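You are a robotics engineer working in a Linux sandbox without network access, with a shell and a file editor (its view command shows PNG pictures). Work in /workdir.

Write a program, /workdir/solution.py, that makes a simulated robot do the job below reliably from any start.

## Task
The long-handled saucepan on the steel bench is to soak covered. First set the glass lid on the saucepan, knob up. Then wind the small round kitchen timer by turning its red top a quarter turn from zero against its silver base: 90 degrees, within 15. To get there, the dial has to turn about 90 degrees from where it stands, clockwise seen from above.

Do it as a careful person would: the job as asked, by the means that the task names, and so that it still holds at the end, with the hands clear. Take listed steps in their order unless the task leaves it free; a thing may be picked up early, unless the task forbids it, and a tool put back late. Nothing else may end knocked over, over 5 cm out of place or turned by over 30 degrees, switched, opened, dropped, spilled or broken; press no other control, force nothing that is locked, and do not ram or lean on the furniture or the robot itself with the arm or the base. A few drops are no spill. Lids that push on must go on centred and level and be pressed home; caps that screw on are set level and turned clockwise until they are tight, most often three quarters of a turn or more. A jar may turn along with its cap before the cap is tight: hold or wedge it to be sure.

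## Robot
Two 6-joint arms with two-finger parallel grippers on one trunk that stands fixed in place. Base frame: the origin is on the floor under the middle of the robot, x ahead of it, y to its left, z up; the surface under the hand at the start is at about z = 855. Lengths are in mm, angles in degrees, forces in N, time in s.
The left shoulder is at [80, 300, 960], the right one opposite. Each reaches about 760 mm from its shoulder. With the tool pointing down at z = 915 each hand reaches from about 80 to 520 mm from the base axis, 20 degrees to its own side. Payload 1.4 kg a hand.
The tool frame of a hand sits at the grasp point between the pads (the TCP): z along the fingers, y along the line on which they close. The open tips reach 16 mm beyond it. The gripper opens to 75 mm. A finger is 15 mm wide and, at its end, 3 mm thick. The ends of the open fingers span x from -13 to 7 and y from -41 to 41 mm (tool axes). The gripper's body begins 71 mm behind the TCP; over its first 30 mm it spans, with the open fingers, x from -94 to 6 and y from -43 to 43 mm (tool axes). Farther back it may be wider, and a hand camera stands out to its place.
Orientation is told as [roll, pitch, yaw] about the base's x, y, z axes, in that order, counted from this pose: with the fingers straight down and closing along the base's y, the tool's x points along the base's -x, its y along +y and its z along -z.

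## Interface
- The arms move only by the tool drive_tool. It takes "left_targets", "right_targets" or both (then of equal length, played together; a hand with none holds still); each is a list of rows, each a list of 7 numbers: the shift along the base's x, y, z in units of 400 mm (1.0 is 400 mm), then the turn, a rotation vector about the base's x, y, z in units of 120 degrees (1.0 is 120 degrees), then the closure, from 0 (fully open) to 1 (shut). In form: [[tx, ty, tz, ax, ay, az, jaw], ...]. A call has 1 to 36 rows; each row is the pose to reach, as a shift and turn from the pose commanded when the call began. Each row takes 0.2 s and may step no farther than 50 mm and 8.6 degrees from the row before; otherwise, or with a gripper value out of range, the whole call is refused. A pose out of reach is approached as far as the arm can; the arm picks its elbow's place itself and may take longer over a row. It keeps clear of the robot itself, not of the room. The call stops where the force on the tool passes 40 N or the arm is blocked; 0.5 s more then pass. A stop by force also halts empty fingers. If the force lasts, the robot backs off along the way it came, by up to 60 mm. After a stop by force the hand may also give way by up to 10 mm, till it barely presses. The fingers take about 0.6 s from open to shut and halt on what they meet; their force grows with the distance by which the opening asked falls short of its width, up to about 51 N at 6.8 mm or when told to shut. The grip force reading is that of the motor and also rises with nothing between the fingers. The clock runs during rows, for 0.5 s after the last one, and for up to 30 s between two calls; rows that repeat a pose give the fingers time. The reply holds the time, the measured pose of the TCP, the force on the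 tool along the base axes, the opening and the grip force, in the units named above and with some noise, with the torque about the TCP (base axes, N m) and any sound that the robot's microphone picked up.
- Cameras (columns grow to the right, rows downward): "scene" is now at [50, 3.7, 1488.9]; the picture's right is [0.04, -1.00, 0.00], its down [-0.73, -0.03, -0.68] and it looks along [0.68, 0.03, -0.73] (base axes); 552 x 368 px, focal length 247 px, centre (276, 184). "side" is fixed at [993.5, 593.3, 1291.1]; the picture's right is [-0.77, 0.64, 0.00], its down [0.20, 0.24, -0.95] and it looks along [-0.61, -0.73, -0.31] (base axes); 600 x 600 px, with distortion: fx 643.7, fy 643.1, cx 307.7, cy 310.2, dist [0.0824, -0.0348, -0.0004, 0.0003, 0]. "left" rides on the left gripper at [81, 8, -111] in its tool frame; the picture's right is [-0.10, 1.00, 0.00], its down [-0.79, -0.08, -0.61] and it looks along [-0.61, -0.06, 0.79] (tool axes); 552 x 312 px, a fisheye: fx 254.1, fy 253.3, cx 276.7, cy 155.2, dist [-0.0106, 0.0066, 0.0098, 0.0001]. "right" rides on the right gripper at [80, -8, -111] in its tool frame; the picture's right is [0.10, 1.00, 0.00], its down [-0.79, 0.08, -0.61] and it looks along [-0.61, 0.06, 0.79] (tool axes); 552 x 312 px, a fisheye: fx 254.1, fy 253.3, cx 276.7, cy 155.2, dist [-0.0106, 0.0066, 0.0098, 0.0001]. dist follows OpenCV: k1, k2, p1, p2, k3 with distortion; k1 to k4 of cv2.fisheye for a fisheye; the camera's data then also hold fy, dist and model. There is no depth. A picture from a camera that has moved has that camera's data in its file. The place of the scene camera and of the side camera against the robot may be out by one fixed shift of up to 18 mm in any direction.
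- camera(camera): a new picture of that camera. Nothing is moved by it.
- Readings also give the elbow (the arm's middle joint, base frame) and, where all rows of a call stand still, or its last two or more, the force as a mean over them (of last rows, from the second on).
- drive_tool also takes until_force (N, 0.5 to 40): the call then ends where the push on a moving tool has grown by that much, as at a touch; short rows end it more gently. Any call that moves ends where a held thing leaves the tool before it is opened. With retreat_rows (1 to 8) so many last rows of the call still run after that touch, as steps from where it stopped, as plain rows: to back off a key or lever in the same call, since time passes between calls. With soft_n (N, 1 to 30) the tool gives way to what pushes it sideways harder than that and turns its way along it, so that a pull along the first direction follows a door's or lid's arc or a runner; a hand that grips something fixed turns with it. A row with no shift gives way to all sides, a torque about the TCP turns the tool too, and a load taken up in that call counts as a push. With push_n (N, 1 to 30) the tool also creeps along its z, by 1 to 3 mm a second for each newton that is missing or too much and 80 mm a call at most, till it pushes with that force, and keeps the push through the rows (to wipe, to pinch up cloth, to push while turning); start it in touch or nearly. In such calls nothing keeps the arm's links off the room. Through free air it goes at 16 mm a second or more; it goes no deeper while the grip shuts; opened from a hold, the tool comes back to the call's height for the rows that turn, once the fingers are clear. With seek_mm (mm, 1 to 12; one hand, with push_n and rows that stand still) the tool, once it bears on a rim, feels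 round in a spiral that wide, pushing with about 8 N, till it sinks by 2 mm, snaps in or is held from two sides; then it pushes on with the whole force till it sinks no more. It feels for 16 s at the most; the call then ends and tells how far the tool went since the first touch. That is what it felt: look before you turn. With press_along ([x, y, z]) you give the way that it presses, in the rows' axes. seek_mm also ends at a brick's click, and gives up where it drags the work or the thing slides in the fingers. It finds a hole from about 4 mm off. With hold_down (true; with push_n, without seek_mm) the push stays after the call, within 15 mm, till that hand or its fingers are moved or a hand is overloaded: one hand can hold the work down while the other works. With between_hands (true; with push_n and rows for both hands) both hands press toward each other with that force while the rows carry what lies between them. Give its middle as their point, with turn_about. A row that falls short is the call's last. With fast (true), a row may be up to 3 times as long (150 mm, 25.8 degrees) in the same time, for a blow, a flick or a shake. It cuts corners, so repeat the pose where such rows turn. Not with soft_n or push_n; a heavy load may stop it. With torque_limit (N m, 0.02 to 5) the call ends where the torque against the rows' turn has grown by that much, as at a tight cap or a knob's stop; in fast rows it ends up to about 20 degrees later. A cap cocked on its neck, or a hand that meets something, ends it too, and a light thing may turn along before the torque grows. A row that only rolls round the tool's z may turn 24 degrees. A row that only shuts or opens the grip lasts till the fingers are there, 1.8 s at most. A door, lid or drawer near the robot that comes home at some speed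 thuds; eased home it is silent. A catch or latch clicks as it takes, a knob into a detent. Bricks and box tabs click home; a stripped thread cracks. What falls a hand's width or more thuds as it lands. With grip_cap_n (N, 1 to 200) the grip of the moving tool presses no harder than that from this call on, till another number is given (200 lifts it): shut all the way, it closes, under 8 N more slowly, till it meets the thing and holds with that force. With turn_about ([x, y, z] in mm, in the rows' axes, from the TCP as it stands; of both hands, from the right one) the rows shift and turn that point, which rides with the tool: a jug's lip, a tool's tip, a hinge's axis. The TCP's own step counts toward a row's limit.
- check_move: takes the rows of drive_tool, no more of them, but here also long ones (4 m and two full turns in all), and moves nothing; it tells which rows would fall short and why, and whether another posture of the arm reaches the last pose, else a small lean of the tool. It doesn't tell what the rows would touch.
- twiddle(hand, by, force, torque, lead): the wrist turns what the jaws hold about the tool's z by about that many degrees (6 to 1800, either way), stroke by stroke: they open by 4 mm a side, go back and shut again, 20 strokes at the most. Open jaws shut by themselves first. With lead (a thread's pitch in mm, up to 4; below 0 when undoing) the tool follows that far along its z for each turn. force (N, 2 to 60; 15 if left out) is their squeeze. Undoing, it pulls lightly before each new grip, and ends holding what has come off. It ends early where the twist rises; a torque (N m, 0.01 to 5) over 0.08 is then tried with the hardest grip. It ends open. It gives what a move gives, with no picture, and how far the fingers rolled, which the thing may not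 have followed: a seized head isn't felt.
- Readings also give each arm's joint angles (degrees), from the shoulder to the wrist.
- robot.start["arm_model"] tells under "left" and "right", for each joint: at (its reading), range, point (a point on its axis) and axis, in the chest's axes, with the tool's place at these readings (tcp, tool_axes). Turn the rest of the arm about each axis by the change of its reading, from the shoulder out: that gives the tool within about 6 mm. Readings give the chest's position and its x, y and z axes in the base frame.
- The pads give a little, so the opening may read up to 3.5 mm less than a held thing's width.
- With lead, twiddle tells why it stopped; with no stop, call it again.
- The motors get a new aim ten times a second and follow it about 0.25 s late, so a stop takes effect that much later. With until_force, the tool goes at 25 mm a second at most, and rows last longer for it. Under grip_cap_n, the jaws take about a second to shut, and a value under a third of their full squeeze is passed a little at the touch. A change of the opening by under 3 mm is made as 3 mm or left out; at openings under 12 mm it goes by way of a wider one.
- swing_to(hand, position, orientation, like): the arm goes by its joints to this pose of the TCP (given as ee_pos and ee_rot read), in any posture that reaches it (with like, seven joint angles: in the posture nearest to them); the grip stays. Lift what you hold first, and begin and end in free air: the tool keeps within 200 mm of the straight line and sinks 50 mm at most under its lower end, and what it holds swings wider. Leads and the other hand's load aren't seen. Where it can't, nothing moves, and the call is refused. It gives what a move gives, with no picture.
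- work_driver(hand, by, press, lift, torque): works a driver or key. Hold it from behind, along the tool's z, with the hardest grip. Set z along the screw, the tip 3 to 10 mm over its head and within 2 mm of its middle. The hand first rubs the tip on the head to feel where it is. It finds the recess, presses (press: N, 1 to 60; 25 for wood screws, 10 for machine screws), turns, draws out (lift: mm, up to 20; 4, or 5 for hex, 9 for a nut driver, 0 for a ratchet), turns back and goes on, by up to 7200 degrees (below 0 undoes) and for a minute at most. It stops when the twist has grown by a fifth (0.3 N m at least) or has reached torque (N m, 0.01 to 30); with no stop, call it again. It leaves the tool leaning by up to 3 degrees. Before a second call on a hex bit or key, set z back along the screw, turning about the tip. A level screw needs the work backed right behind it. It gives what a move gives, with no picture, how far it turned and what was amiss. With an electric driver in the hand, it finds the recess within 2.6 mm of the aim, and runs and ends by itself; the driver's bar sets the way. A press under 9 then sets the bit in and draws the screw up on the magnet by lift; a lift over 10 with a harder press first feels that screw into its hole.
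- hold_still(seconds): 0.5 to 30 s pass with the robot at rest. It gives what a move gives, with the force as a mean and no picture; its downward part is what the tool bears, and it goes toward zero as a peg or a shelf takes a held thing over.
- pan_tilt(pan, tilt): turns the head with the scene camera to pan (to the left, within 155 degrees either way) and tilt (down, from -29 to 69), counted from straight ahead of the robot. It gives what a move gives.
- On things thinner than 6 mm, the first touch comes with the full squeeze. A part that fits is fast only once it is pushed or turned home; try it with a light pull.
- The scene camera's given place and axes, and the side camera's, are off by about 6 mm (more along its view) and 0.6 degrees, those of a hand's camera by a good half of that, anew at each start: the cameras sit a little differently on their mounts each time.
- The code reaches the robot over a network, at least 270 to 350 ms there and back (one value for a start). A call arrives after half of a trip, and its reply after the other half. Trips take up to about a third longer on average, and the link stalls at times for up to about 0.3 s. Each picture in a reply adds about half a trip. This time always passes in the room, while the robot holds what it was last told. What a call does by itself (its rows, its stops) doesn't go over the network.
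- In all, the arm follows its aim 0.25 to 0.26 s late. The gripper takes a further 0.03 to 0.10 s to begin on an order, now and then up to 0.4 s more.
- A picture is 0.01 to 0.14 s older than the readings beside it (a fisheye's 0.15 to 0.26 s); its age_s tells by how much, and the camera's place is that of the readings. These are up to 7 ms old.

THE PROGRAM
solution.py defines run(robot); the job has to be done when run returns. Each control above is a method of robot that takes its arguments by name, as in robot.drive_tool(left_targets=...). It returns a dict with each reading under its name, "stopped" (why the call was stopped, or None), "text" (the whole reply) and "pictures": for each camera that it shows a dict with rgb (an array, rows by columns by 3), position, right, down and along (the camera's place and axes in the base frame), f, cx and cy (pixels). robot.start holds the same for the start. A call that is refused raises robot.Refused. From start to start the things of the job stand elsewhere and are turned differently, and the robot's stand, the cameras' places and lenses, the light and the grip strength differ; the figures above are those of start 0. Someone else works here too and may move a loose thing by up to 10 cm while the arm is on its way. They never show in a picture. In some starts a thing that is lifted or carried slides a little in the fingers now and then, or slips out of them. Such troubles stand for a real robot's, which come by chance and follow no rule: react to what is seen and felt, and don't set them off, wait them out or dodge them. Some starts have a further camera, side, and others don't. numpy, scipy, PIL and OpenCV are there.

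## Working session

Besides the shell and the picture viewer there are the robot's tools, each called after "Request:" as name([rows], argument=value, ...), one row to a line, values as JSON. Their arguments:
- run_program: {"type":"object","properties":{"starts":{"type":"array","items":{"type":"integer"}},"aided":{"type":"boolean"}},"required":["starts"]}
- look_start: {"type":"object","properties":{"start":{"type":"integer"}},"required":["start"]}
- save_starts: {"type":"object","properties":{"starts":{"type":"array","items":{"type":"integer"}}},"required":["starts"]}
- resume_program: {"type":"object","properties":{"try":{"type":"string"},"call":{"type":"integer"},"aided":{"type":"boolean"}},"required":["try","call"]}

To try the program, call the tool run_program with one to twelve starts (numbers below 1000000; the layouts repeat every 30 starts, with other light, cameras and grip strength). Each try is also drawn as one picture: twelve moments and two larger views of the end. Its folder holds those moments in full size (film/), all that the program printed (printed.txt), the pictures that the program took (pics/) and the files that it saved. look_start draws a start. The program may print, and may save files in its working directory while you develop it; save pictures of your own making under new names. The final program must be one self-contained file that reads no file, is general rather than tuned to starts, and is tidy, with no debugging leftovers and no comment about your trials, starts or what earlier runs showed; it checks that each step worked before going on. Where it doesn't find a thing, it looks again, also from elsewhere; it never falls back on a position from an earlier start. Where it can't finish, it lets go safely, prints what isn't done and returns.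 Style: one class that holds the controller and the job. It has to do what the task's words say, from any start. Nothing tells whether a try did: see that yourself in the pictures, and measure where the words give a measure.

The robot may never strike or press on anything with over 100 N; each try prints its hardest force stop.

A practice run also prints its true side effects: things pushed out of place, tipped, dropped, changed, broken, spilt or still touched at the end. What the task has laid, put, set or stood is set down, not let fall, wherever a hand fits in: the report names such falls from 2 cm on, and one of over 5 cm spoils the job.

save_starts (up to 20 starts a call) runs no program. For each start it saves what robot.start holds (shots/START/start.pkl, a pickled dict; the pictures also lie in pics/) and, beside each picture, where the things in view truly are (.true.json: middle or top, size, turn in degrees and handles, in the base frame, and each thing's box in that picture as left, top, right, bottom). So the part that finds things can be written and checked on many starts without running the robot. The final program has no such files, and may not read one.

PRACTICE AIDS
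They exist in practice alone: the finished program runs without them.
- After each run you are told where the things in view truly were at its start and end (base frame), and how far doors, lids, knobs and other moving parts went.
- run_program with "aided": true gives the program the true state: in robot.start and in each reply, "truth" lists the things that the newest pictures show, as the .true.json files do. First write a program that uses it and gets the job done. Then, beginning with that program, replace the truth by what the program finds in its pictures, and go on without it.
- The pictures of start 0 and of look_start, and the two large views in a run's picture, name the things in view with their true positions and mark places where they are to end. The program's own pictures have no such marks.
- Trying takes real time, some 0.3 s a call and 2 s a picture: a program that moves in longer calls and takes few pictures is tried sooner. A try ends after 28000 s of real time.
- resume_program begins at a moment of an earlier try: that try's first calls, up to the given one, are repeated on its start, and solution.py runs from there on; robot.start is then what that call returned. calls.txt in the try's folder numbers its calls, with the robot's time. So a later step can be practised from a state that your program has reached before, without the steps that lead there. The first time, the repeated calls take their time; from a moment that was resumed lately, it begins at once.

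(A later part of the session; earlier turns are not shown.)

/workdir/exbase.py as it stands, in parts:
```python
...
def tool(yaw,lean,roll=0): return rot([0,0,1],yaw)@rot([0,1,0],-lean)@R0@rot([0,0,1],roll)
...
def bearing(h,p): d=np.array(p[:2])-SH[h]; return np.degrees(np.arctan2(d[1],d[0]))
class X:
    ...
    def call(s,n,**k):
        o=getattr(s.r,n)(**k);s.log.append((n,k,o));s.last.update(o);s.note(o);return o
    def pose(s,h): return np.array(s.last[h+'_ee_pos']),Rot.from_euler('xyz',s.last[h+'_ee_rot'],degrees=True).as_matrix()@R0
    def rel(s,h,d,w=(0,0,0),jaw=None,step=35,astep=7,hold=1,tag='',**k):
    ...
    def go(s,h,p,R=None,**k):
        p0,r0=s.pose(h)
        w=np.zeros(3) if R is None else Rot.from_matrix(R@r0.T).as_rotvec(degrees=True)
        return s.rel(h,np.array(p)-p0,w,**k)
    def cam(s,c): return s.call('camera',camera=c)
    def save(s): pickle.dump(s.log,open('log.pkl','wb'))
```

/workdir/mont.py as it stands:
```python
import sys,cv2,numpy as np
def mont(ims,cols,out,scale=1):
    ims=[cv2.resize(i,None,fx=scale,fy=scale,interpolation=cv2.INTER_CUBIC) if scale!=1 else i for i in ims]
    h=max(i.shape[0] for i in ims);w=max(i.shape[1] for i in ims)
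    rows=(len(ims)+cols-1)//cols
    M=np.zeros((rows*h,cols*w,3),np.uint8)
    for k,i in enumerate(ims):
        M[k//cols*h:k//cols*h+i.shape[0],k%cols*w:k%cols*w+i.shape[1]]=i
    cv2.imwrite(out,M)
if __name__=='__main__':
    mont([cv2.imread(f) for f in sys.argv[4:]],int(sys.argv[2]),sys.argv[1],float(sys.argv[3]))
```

View /workdir/runs/003_start0/film.png

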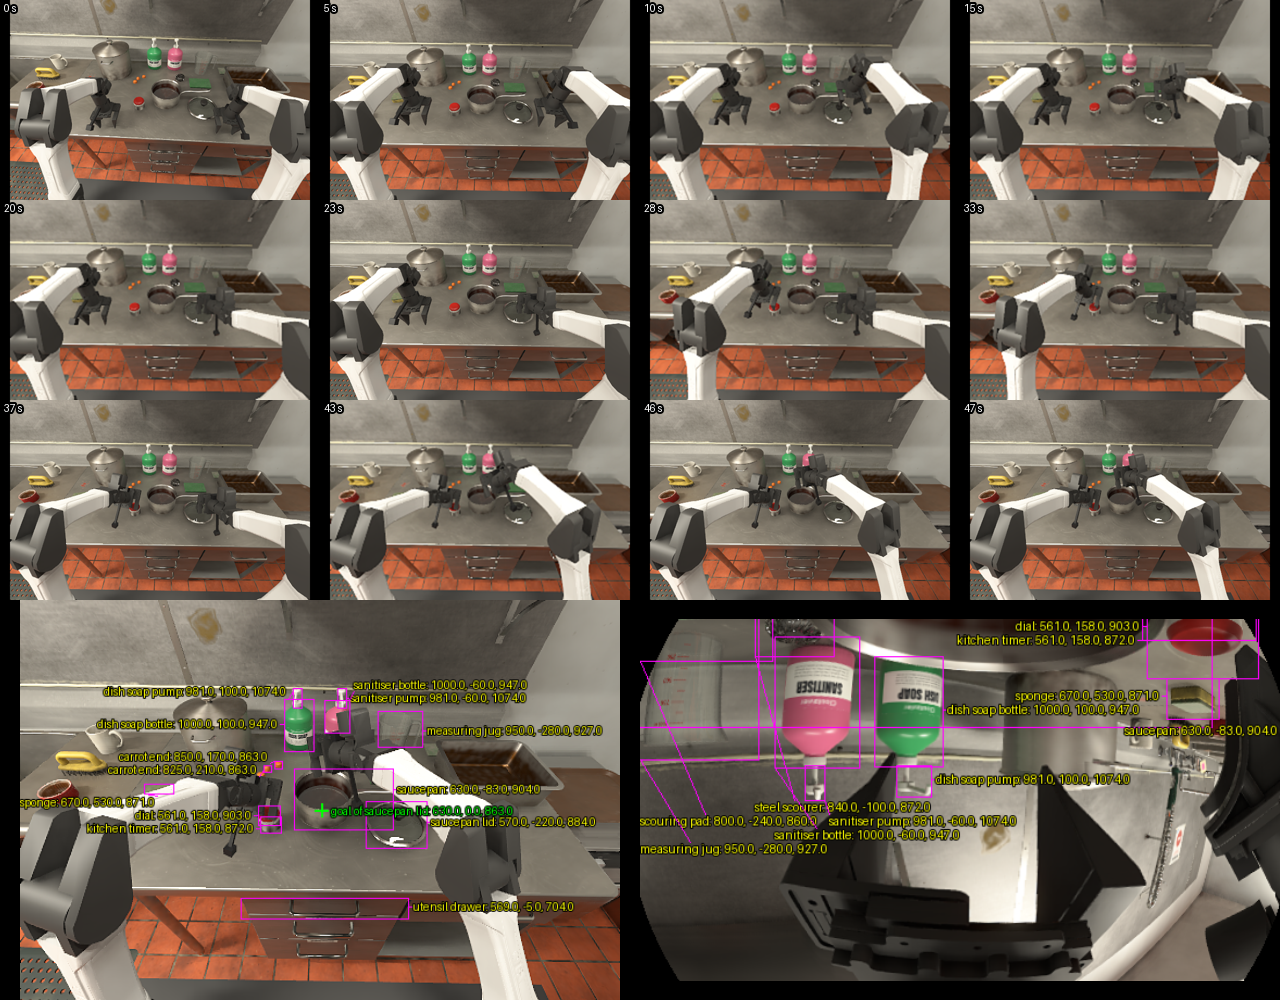

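```bash
cd /workdir; cat > hv.py <<'E'
import sys,cv2,glob,os
from mont import mont
ims=[]
for f in sys.argv[4:]:
    i=cv2.imread(f)
    if 'left' in os.path.basename(f) or 'right' in os.path.basename(f): i=i[::-1,::-1].copy()
    cv2.putText(i,os.path.basename(f)[:-4],(60,15),0,.5,(0,255,0),1);ims.append(i)
mont(ims,int(sys.argv[2]),sys.argv[1],float(sys.argv[3]))
E
P=runs/003_start0/pics; python3 hv.py v/a.png 3 1.15 $P/0{07,11,15,18,22,42,45,47}_right.png $P/0{27,31,34,38}_left.png;python3 hv.py v/b.png 3 1 $P/0{24,40,49}_side.png $P/0{23,39,48}_scene.png
```

```text
(no output)
```

View /workdir/v/a.png

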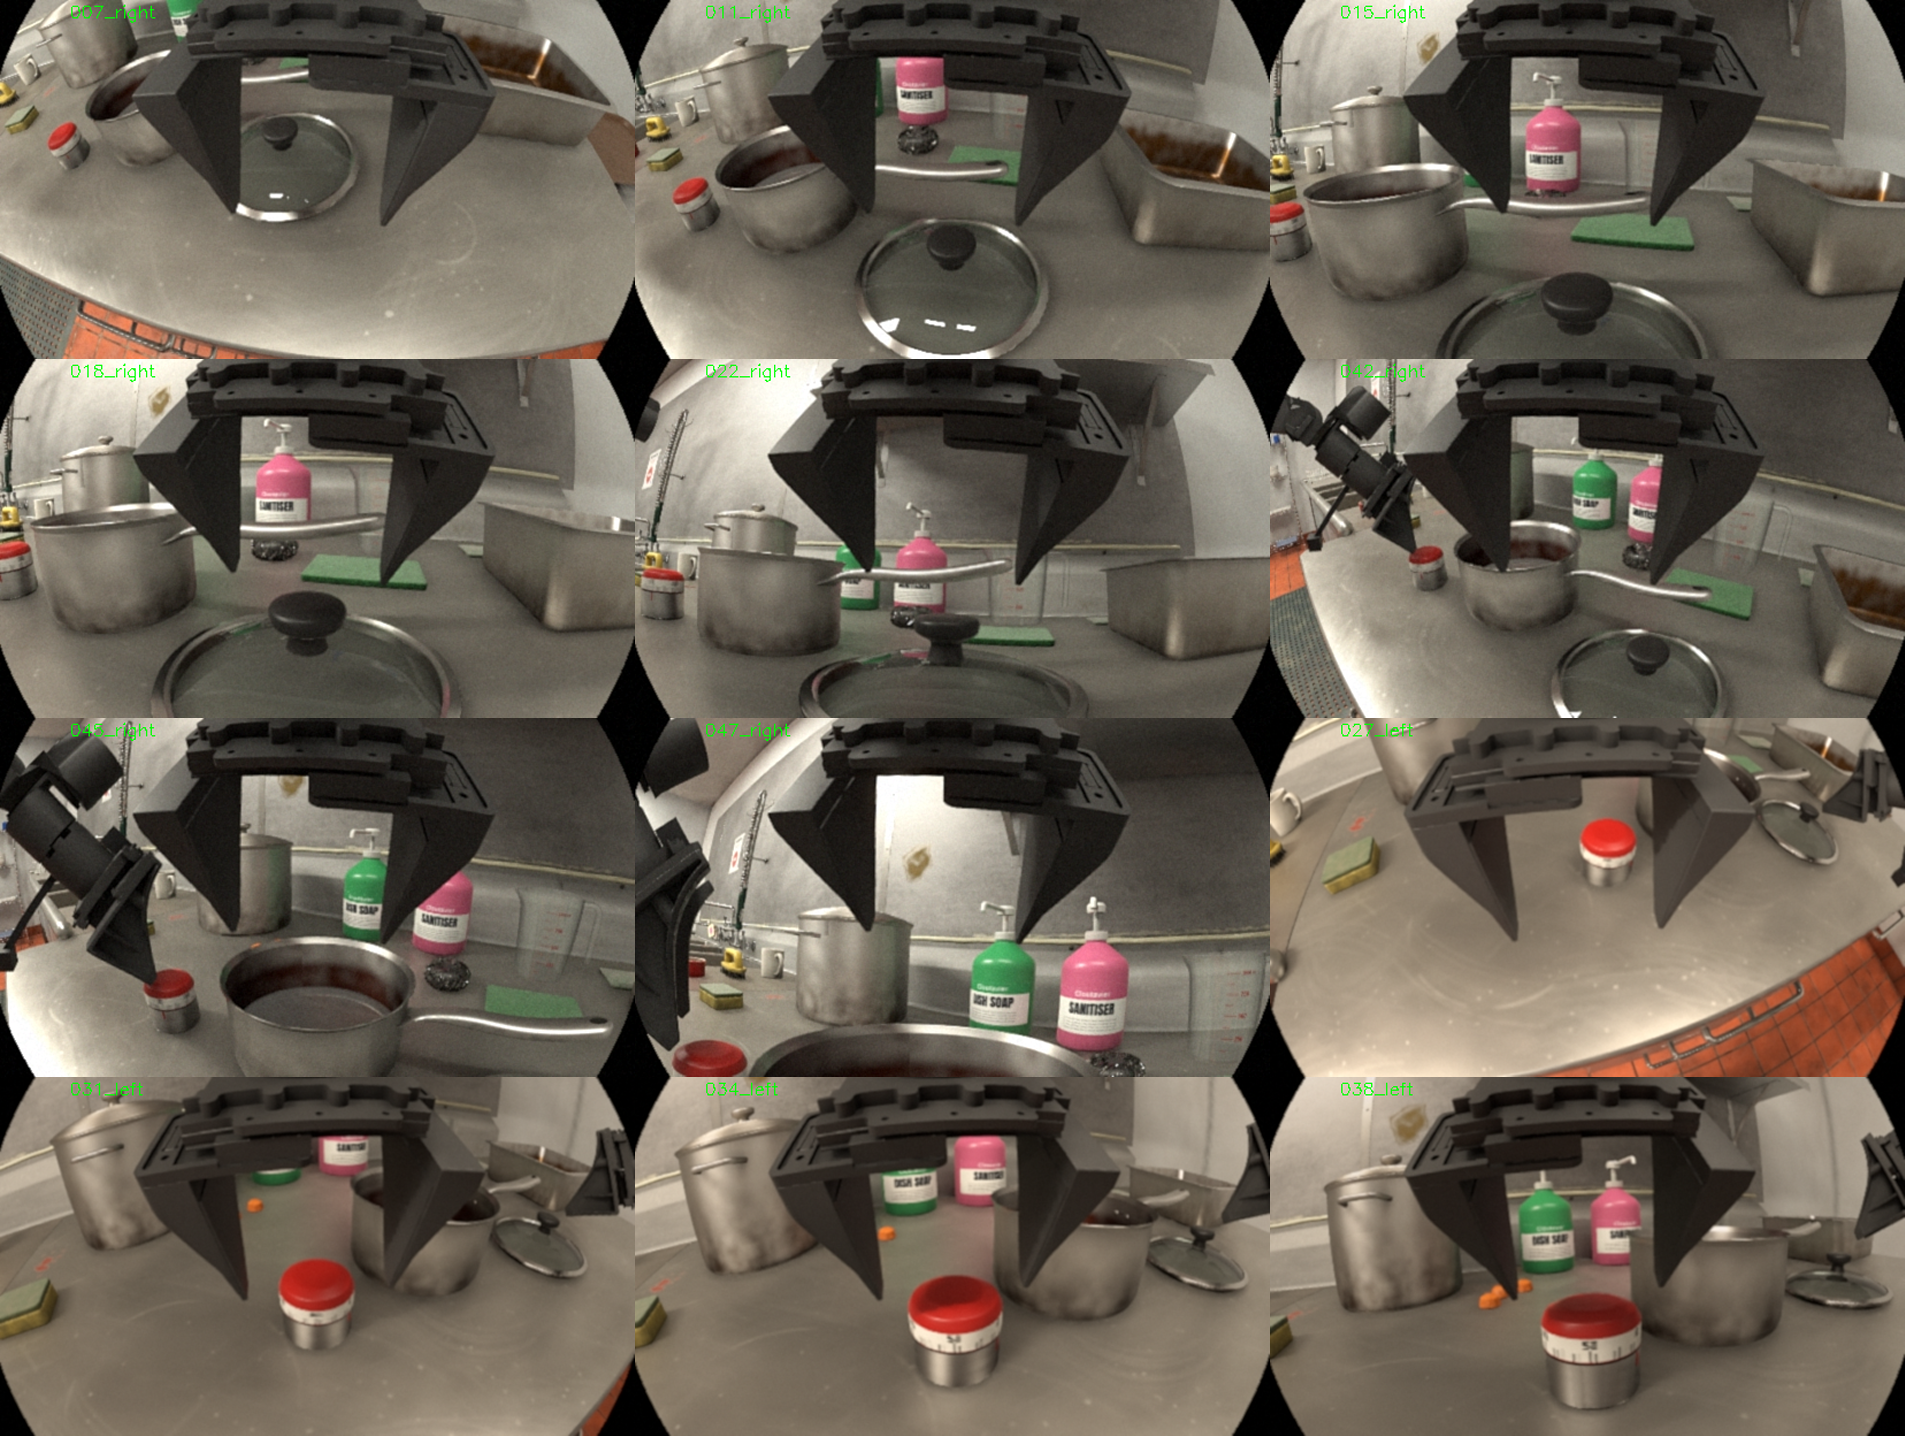

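View /workdir/v/b.png

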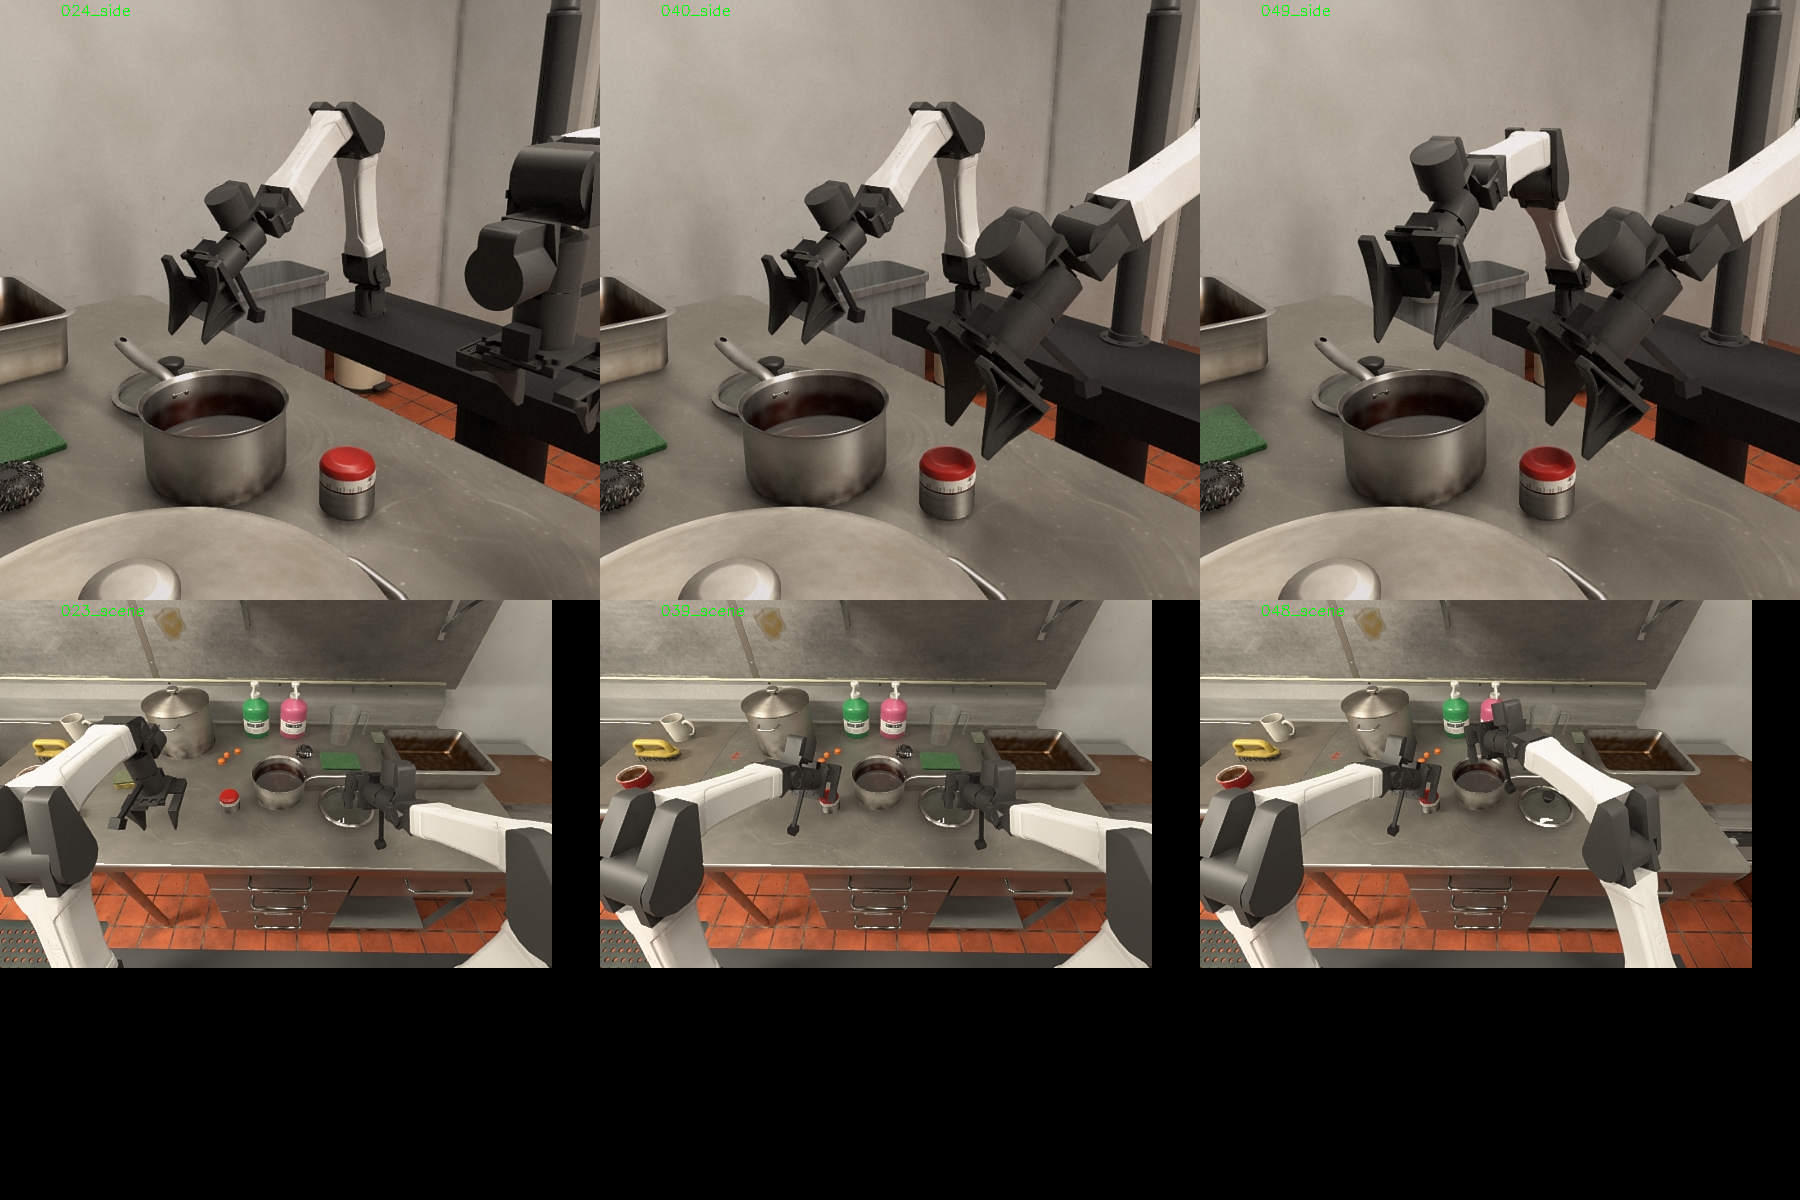

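```bash
cd /workdir; cat > geo.py <<'E'
import numpy as np,cv2,pickle,json
def axes(c): return np.array([c['right'],c['down'],c['along']],float)
def proj(c,P):
    q=(np.asarray(P,float)-np.array(c['position']))@axes(c).T
    m=c.get('model');f=c['f'];fy=c.get('fy',f)
    if m=='fisheye':
        r=np.hypot(q[...,0],q[...,1])+1e-9;t=np.arctan2(r,q[...,2]);k=c['dist']
        s=t*(1+k[0]*t**2+k[1]*t**4+k[2]*t**6+k[3]*t**8)/r
        x,y=q[...,0]*s,q[...,1]*s
    else:
        x,y=q[...,0]/q[...,2],q[...,1]/q[...,2]
        if m=='radial':
            k=c['dist'];r2=x*x+y*y;s=1+k[0]*r2+k[1]*r2*r2+k[4]*r2**3
            x,y=x*s+2*k[2]*x*y+k[3]*(r2+2*x*x),y*s+k[2]*(r2+2*y*y)+2*k[3]*x*y
    return np.stack([c['cx']+f*x,c['cy']+fy*y],-1)
def circ(x,y,z,r,n=90):
    a=np.linspace(0,2*np.pi,n,endpoint=False);return np.c_[x+r*np.cos(a),y+r*np.sin(a),np.full(n,z)]
def draw(c,sets,S=2,flip=None,crop=None):
    im=cv2.resize(np.ascontiguousarray(c['rgb'][...,::-1]),None,fx=S,fy=S,interpolation=cv2.INTER_CUBIC)
    cols=[(0,255,0),(255,255,0),(0,255,255),(255,0,255)]
    for k,P in enumerate(sets):
        for u in (proj(c,P)+.5)*S-.5:
            if np.all(np.abs(u)<1e4): cv2.circle(im,(int(round(u[0])),int(round(u[1]))),1,cols[k%4],-1)
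    if crop is not None: im=im[max(0,int(crop[1]*S)):int(crop[3]*S),max(0,int(crop[0]*S)):int(crop[2]*S)]
    if flip or (flip is None and c.get('model')=='fisheye'): im=im[::-1,::-1].copy()
    return im
def pics(log):
    return [(i,n,p) for i,(_,_,o) in enumerate(log) for n,p in (o.get('pictures') or {}).items()]
E
python3 - <<'E'
from geo import *
from mont import mont
log=pickle.load(open('runs/003_start0/log.pkl','rb'))
sets=[circ(570,-220,865,90),circ(570,-220,907,20,30),circ(630,0,952,89),circ(561,158,889,31,30),circ(561,158,855,31,30)]
P=[p for i,n,p in pics(log) if i>0 and n in('left','right')]
mont([draw(P[k],sets,1.7) for k in (0,1,3,4,6,8,10,11)],2,'v/a.png')
E
```

```text
(no output)
```

View /workdir/v/a.png

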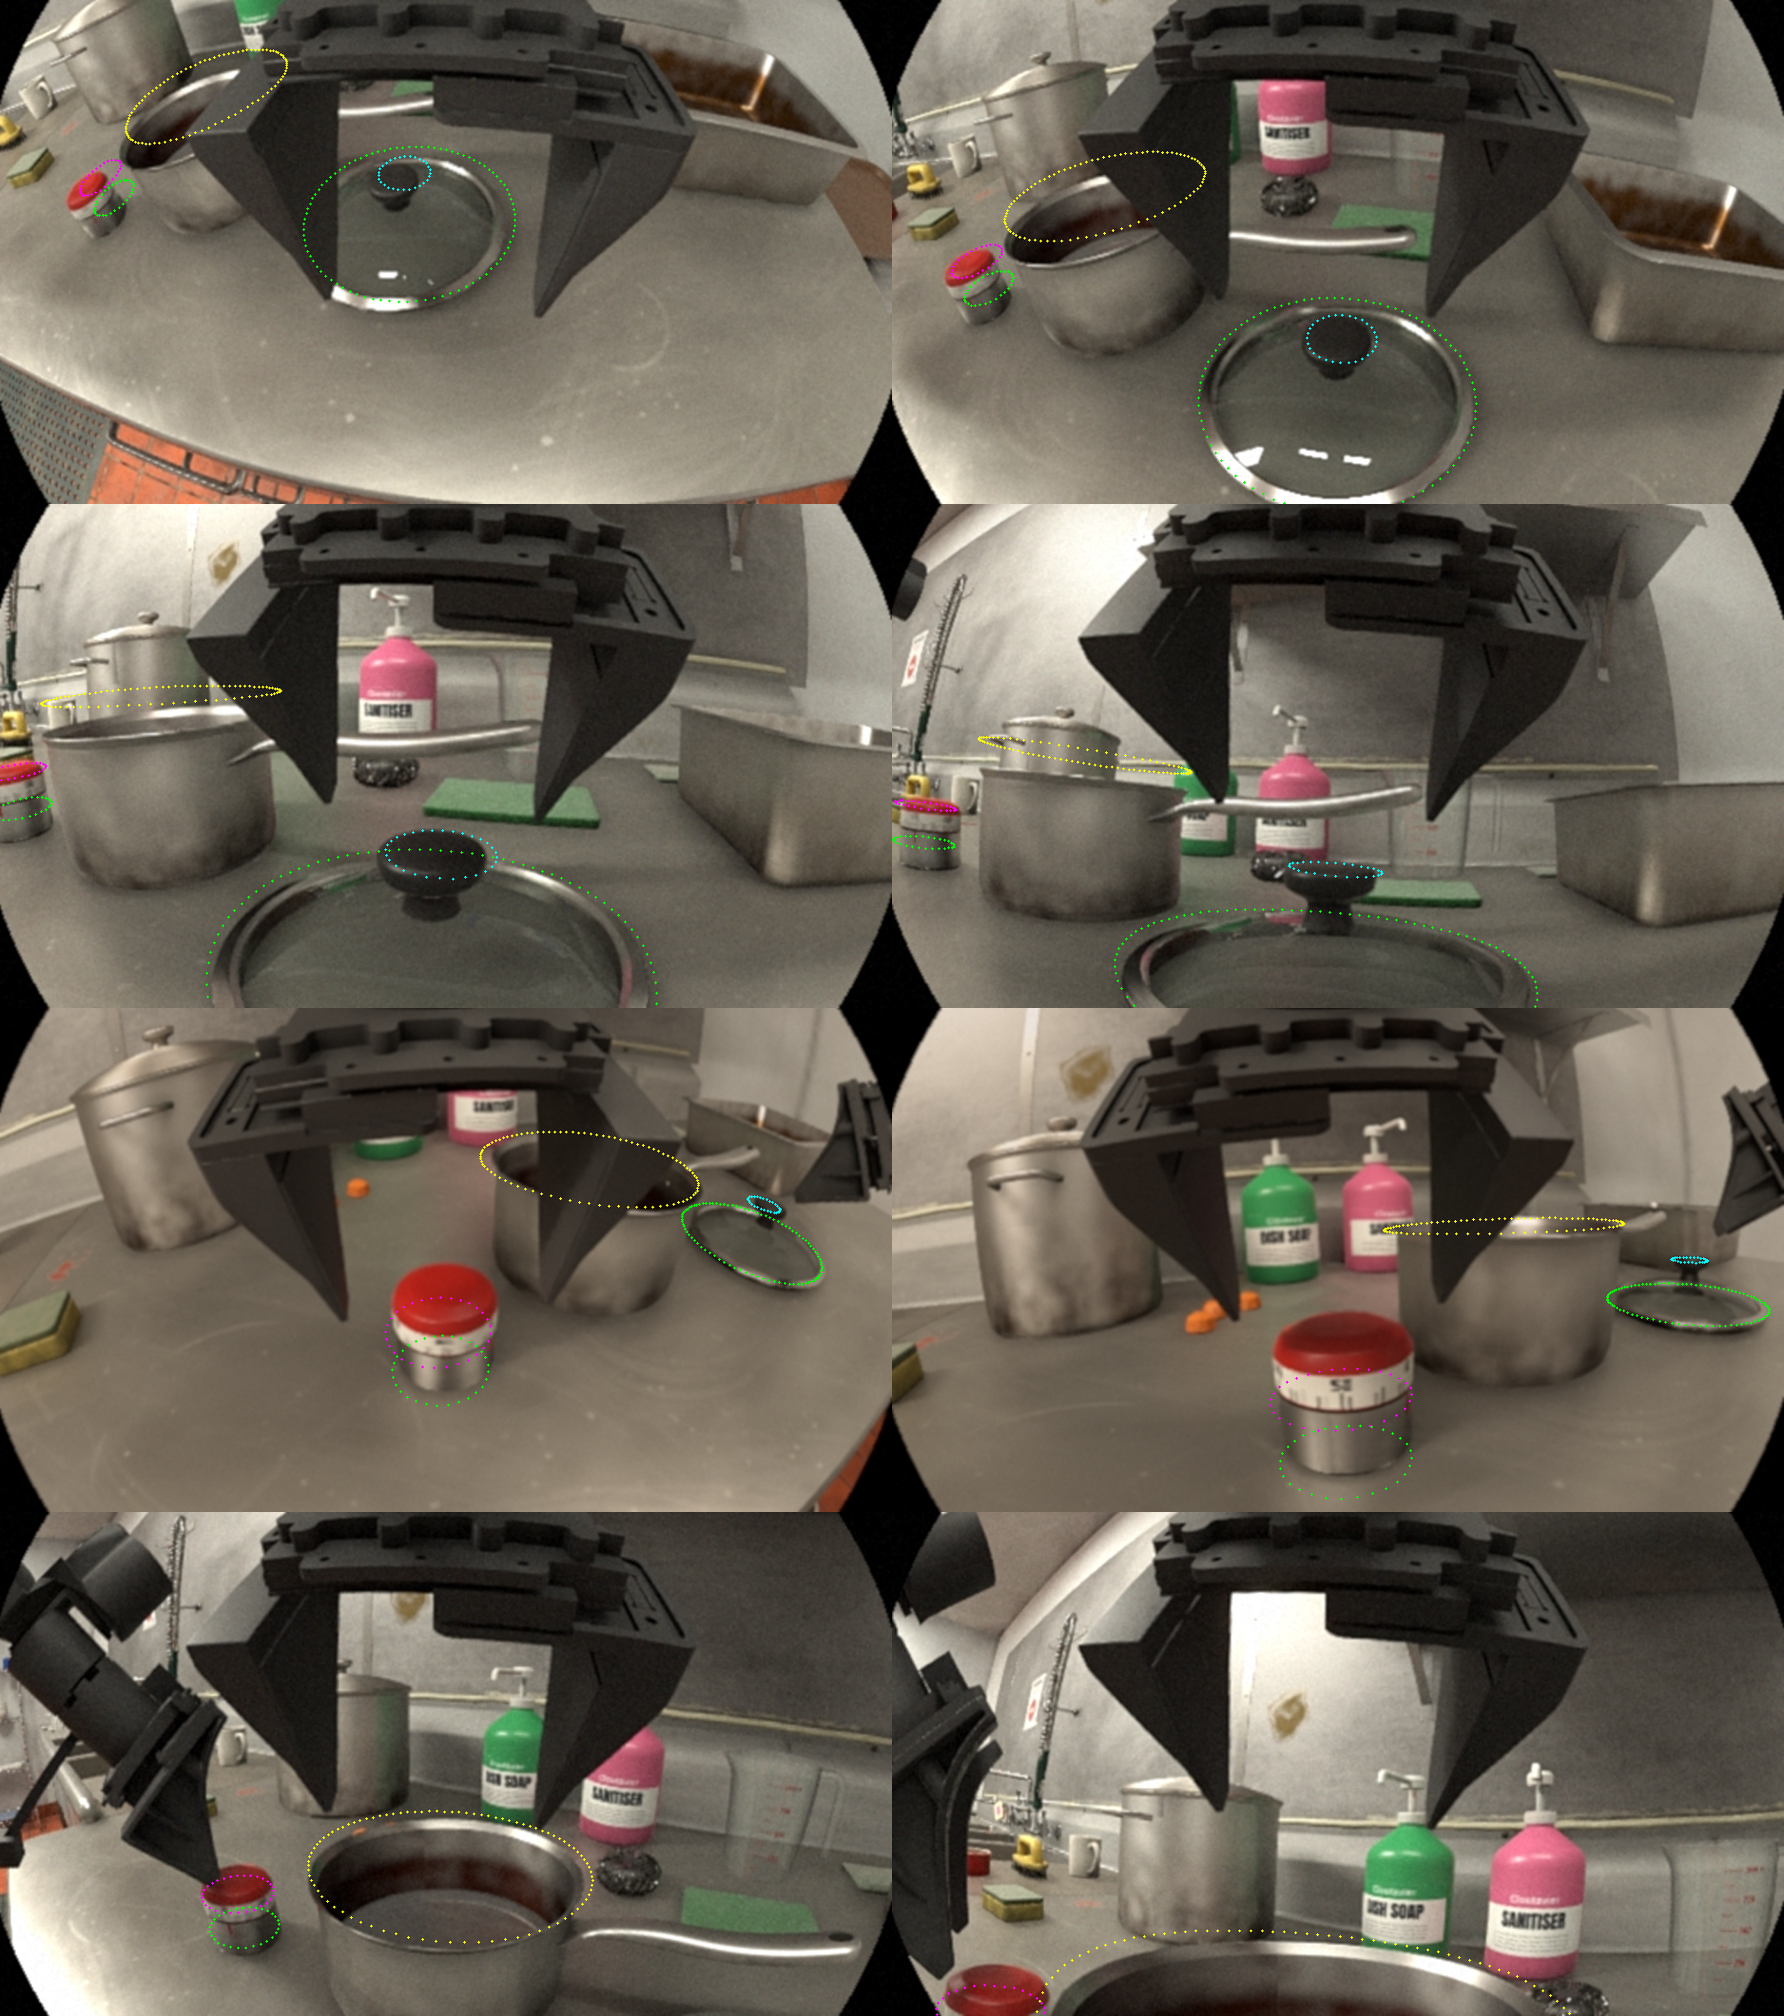

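```bash
cd /workdir; cat >> exbase.py <<'E'
    def T(s,n='saucepan lid'):
        t=s.truth[n];return t
    def show(s,tag=''):
        l=s.truth['saucepan lid'];p=s.truth['saucepan']
        print('   TRUTH',tag,'lid',l['centre'],'tilt',l['tilt'],'yaw',l['yaw'],'knob',l['handles'][0],l['foot_top_z'],'pan',p['centre'],p['yaw'],p['tilt'])
    def showt(s,tag=''):
        t=s.truth['kitchen timer'];d=s.truth['dial']
        print('   TRUTH',tag,'timer',t['centre'],'yaw',t['yaw'],'tilt',t['tilt'],'dial',d['now'])
    def pan(s):
        p=s.truth['saucepan'];a=np.radians(p['yaw']);return np.array(p['centre'][:2])-83*np.array([np.cos(a),np.sin(a)])
def unit(b): return np.array([np.cos(np.radians(b)),np.sin(np.radians(b)),0])
E
cat exbase.py > solution.py; cat >> solution.py <<'E'
def run(robot):
    x=X(robot);h='right'
    try:
        x.call('pan_tilt',pan=0,tilt=45);x.cam('scene')
        x.rel('right',[0,0,70])
        k=np.array(x.T()['handles'][0]);b=bearing(h,k);u=unit(b);L=58
        x.go(h,k-60*u+[0,0,40],tool(b,L))
        x.go(h,k-30*u+[0,0,15],tool(b,L));x.cam(h)
        x.go(h,k,tool(b,L));x.go(h,k,tool(b,L));x.cam(h);x.show()
        x.rel(h,[0,0,0],jaw=1,hold=4);x.cam(h);x.show('shut')
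        x.rel(h,[0,0,25]);x.show('lift');x.cam(h)
        x.rel(h,[-60,0,0]);x.show()
        x.rel(h,[0,0,100]);x.show();x.cam(h);x.cam('scene');x.cam('side')
        R=x.pose(h)[1]
        x.rel(h,[0,0,0],-15*R[:,1]);x.show('lean+15');x.call('hold_still',seconds=2);x.show()
        for cap in (30,15,8):
            x.rel(h,[0,0,0],hold=8,grip_cap_n=cap);x.show(f'cap{cap}')
        x.rel(h,[0,0,0],hold=3,grip_cap_n=200)
        x.rel(h,[0,0,0],15*R[:,1]);x.show('back')
        c=np.r_[x.pan(),1020];b=bearing(h,c)
        x.go(h,c-100*unit(b),tool(b,L));x.show();x.cam(h);x.cam('scene');x.cam('side')
        x.go(h,c,tool(b,L));x.show()
        for i in range(2):
            x.rel(h,np.r_[x.pan()-x.T()['centre'][:2],0]);x.show()
        x.cam(h);x.cam('scene');x.cam('side')
        for i in range(8):
            x.rel(h,np.r_[x.pan()-x.T()['centre'][:2],-6],hold=2);x.show()
        x.cam(h);x.cam('scene');x.cam('side')
        x.rel(h,[0,0,0],jaw=0,hold=3);x.show('open')
        x.cam(h)
        x.rel(h,-60*unit(b)+[0,0,40]);x.show()
        x.cam(h);x.cam('scene');x.cam('side')
    finally: x.save()
E
```

```text
(no output)
```

Request:
run_program(starts=[0], aided=true)

```text
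start 0: the program ran to its end; ended at 66 s after 52 calls; force stops 0; side effects: none; picture: runs/004_start0/film.png
truly, at the start (base frame, mm): saucepan lid middle [570.0, -220.0, 884.0], turned -90.0 degrees; saucepan middle [630.0, -83.0, 904.0], turned -90.0 degrees; dial middle [561.0, 158.0, 903.0], turned to 0.0 degrees (shut 0.0, open 355.0); kitchen timer middle [561.0, 158.0, 872.0], turned -51.0 degrees; cutlery drawer middle [564.0, -475.0, 680.0], slid to 0.0 (shut 0.0, open 400.0); sponge middle [670.0, 530.0, 871.0]; utensil drawer middle [569.0, -5.0, 704.0], slid to 0.0 (shut 0.0, open 400.0); carrot end middle [785.0, 225.0, 863.0], turned -10.0 degrees; scouring pad middle [800.0, -240.0, 860.0], turned -90.0 degrees; carrot end middle [825.0, 210.0, 863.0], turned -90.0 degrees; steam pan middle [760.0, -560.0, 905.0], turned -90.0 degrees
truly, at the end (base frame, mm): saucepan lid middle [631.0, 1.0, 971.0], turned -71.0 degrees; saucepan middle [630.0, -83.0, 904.0], turned -90.0 degrees; dial middle [561.0, 158.0, 903.0], turned to 0.0 degrees (shut 0.0, open 355.0); kitchen timer middle [561.0, 158.0, 872.0], turned -51.0 degrees; steel scourer middle [840.0, -100.0, 872.0], turned -90.0 degrees; utensil drawer middle [569.0, -5.0, 704.0], slid to 0.0 (shut 0.0, open 400.0); scouring pad middle [800.0, -240.0, 860.0], turned -90.0 degrees; sponge middle [670.0, 530.0, 871.0]; carrot end middle [785.0, 225.0, 863.0], turned -10.0 degrees; carrot end middle [850.0, 170.0, 863.0], turned -50.0 degrees; carrot end middle [825.0, 210.0, 863.0], turned -90.0 degrees; sanitiser pump middle [981.0, -60.0, 1074.0], slid to -0.0 (shut 0.0, open 20.0); dish soap pump middle [981.0, 100.0, 1074.0], slid to -0.0 (shut 0.0, open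 20.0); sanitiser bottle middle [1000.0, -60.0, 947.0], turned -90.0 degrees; dish soap bottle middle [1000.0, 100.0, 947.0], turned -90.0 degrees
truly, parts that move: dial turns from 0 (shut) to 355 (open) degrees: 0 at the start, 0 to 0 on the way, 0 at the end; cutlery drawer slides from 0 (shut) to 400 (open) mm: 0 at the start, 0 to 0 on the way, 0 at the end; utensil drawer slides from 0 (shut) to 400 (open) mm: 0 at the start, 0 to 0 on the way, 0 at the end; sanitiser pump slides from 0 (shut) to 20 (open) mm: -0 at the start, -0 to -0 on the way, -0 at the end; dish soap pump slides from 0 (shut) to 20 (open) mm: -0 at the start, -0 to -0 on the way, -0 at the end
RUTH  lid [630.0, 1.0, 971.0] tilt 1 yaw -71.0 knob [630.0, 1.0, 994.0] [941.0, 1001.0] pan [630.0, -83.0, 904.0] -90.0 0
38  right d [ 0. -1. -6.] w [0. 0. 0.] moved [ 0.4 -0.3 -0.4] pos [632.3, 3.4, 1000.4] [0.3, -58.3, 27.9] F [7.3, 3.8, 0.8] [-0.03, 0.12, -0.01] w 40.0 48.6 t 51.2 None []
   TRUTH  lid [630.0, 1.0, 971.0] tilt 0 yaw -71.0 knob [630.0, 1.0, 994.0] [941.0, 1001.0] pan [630.0, -83.0, 904.0] -90.0 0
39  right d [ 0. -1. -6.] w [0. 0. 0.] moved [ 0.1 -0.4 -0.2] pos [632.4, 3.0, 1000.2] [0.3, -59.1, 27.9] F [7.3, 4.0, 2.0] [0.02, 0.1, 0.02] w 40.0 48.2 t 52.7 None []
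   TRUTH  lid [630.0, 1.0, 971.0] tilt 0 yaw -71.0 knob [630.0, 1.0, 994.0] [941.0, 1001.0] pan [630.0, -83.0, 904.0] -90.0 0
40  right d [ 0. -1. -6.] w [0. 0. 0.] moved [ 0.2 -0.4 -0.3] pos [632.6, 2.6, 999.9] [0.3, -59.8, 27.8] F [6.4, 3.6, 2.4] [-0.02, 0.12, -0.02] w 40.0 48.3 t 54.2 None []
   TRUTH  lid [630.0, 1.0, 971.0] tilt 0 yaw -71.0 knob [630.0, 1.0, 994.0] [941.0, 1001.0] pan [630.0, -83.0, 904.0] -90.0 0
41  right d [ 0. -1. -6.] w [0. 0. 0.] moved [ 0.5 -0.4 -0.4] pos [633.1, 2.2, 999.5] [0.4, -60.2, 27.7] F [4.5, 1.8, 3.8] [0.04, 0.13, 0.09] w 40.0 48.7 t 55.6 None []
   TRUTH  lid [630.0, 1.0, 971.0] tilt 0 yaw -71.0 knob [630.0, 1.0, 994.0] [941.0, 1001.0] pan [630.0, -83.0, 904.0] -90.0 0
42  right d [ 0. -1. -6.] w [0. 0. 0.] moved [ 0.2 -0.3 -0.3] pos [633.3, 1.9, 999.2] [0.5, -61.0, 27.7] F [1.8, 1.1, 1.9] [0.11, 0.09, -0.01] w 40.0 48.5 t 57.1 None []
   TRUTH  lid [630.0, 1.0, 971.0] tilt 0 yaw -71.0 knob [630.0, 1.0, 994.0] [941.0, 1001.0] pan [630.0, -83.0, 904.0] -90.0 0
43  right d [ 0. -1. -6.] w [0. 0. 0.] moved [ 0.3 -0.3 -0.1] pos [633.6, 1.6, 999.1] [0.6, -61.8, 27.6] F [3.5, 2.1, 3.2] [0.07, 0.18, 0.0] w 40.0 48.1 t 58.6 None []
   TRUTH  lid [630.0, 1.0, 971.0] tilt 0 yaw -71.0 knob [630.0, 1.0, 994.0] [941.0, 1001.0] pan [630.0, -83.0, 904.0] -90.0 0
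47  right d [0. 0. 0.] w [0. 0. 0.] moved [2.4 1.4 3.2] pos [636.0, 3.0, 1002.3] [0.7, -62.8, 27.4] F [2.2, 2.1, 2.2] [-0.04, 0.09, -0.02] w 75.1 0.1 t 62.1 None []
   TRUTH open lid [631.0, 1.0, 971.0] tilt 0 yaw -71.0 knob [630.0, 1.0, 994.0] [941.0, 1001.0] pan [630.0, -83.0, 904.0] -90.0 0
49  right d [-53.1 -27.9  40. ] w [0. 0. 0.] moved [-50.9 -26.9  31.5] pos [585.1, -23.9, 1033.8] [0.7, -62.4, 27.4] F [4.8, 2.7, 1.1] [-0.02, 0.02, -0.03] w 75.1 0.0 t 64.3 None []
   TRUTH  lid [631.0, 1.0, 971.0] tilt 0 yaw -71.0 knob [630.0, 1.0, 994.0] [941.0, 1001.0] pan [630.0, -83.0, 904.0] -90.0 0
```

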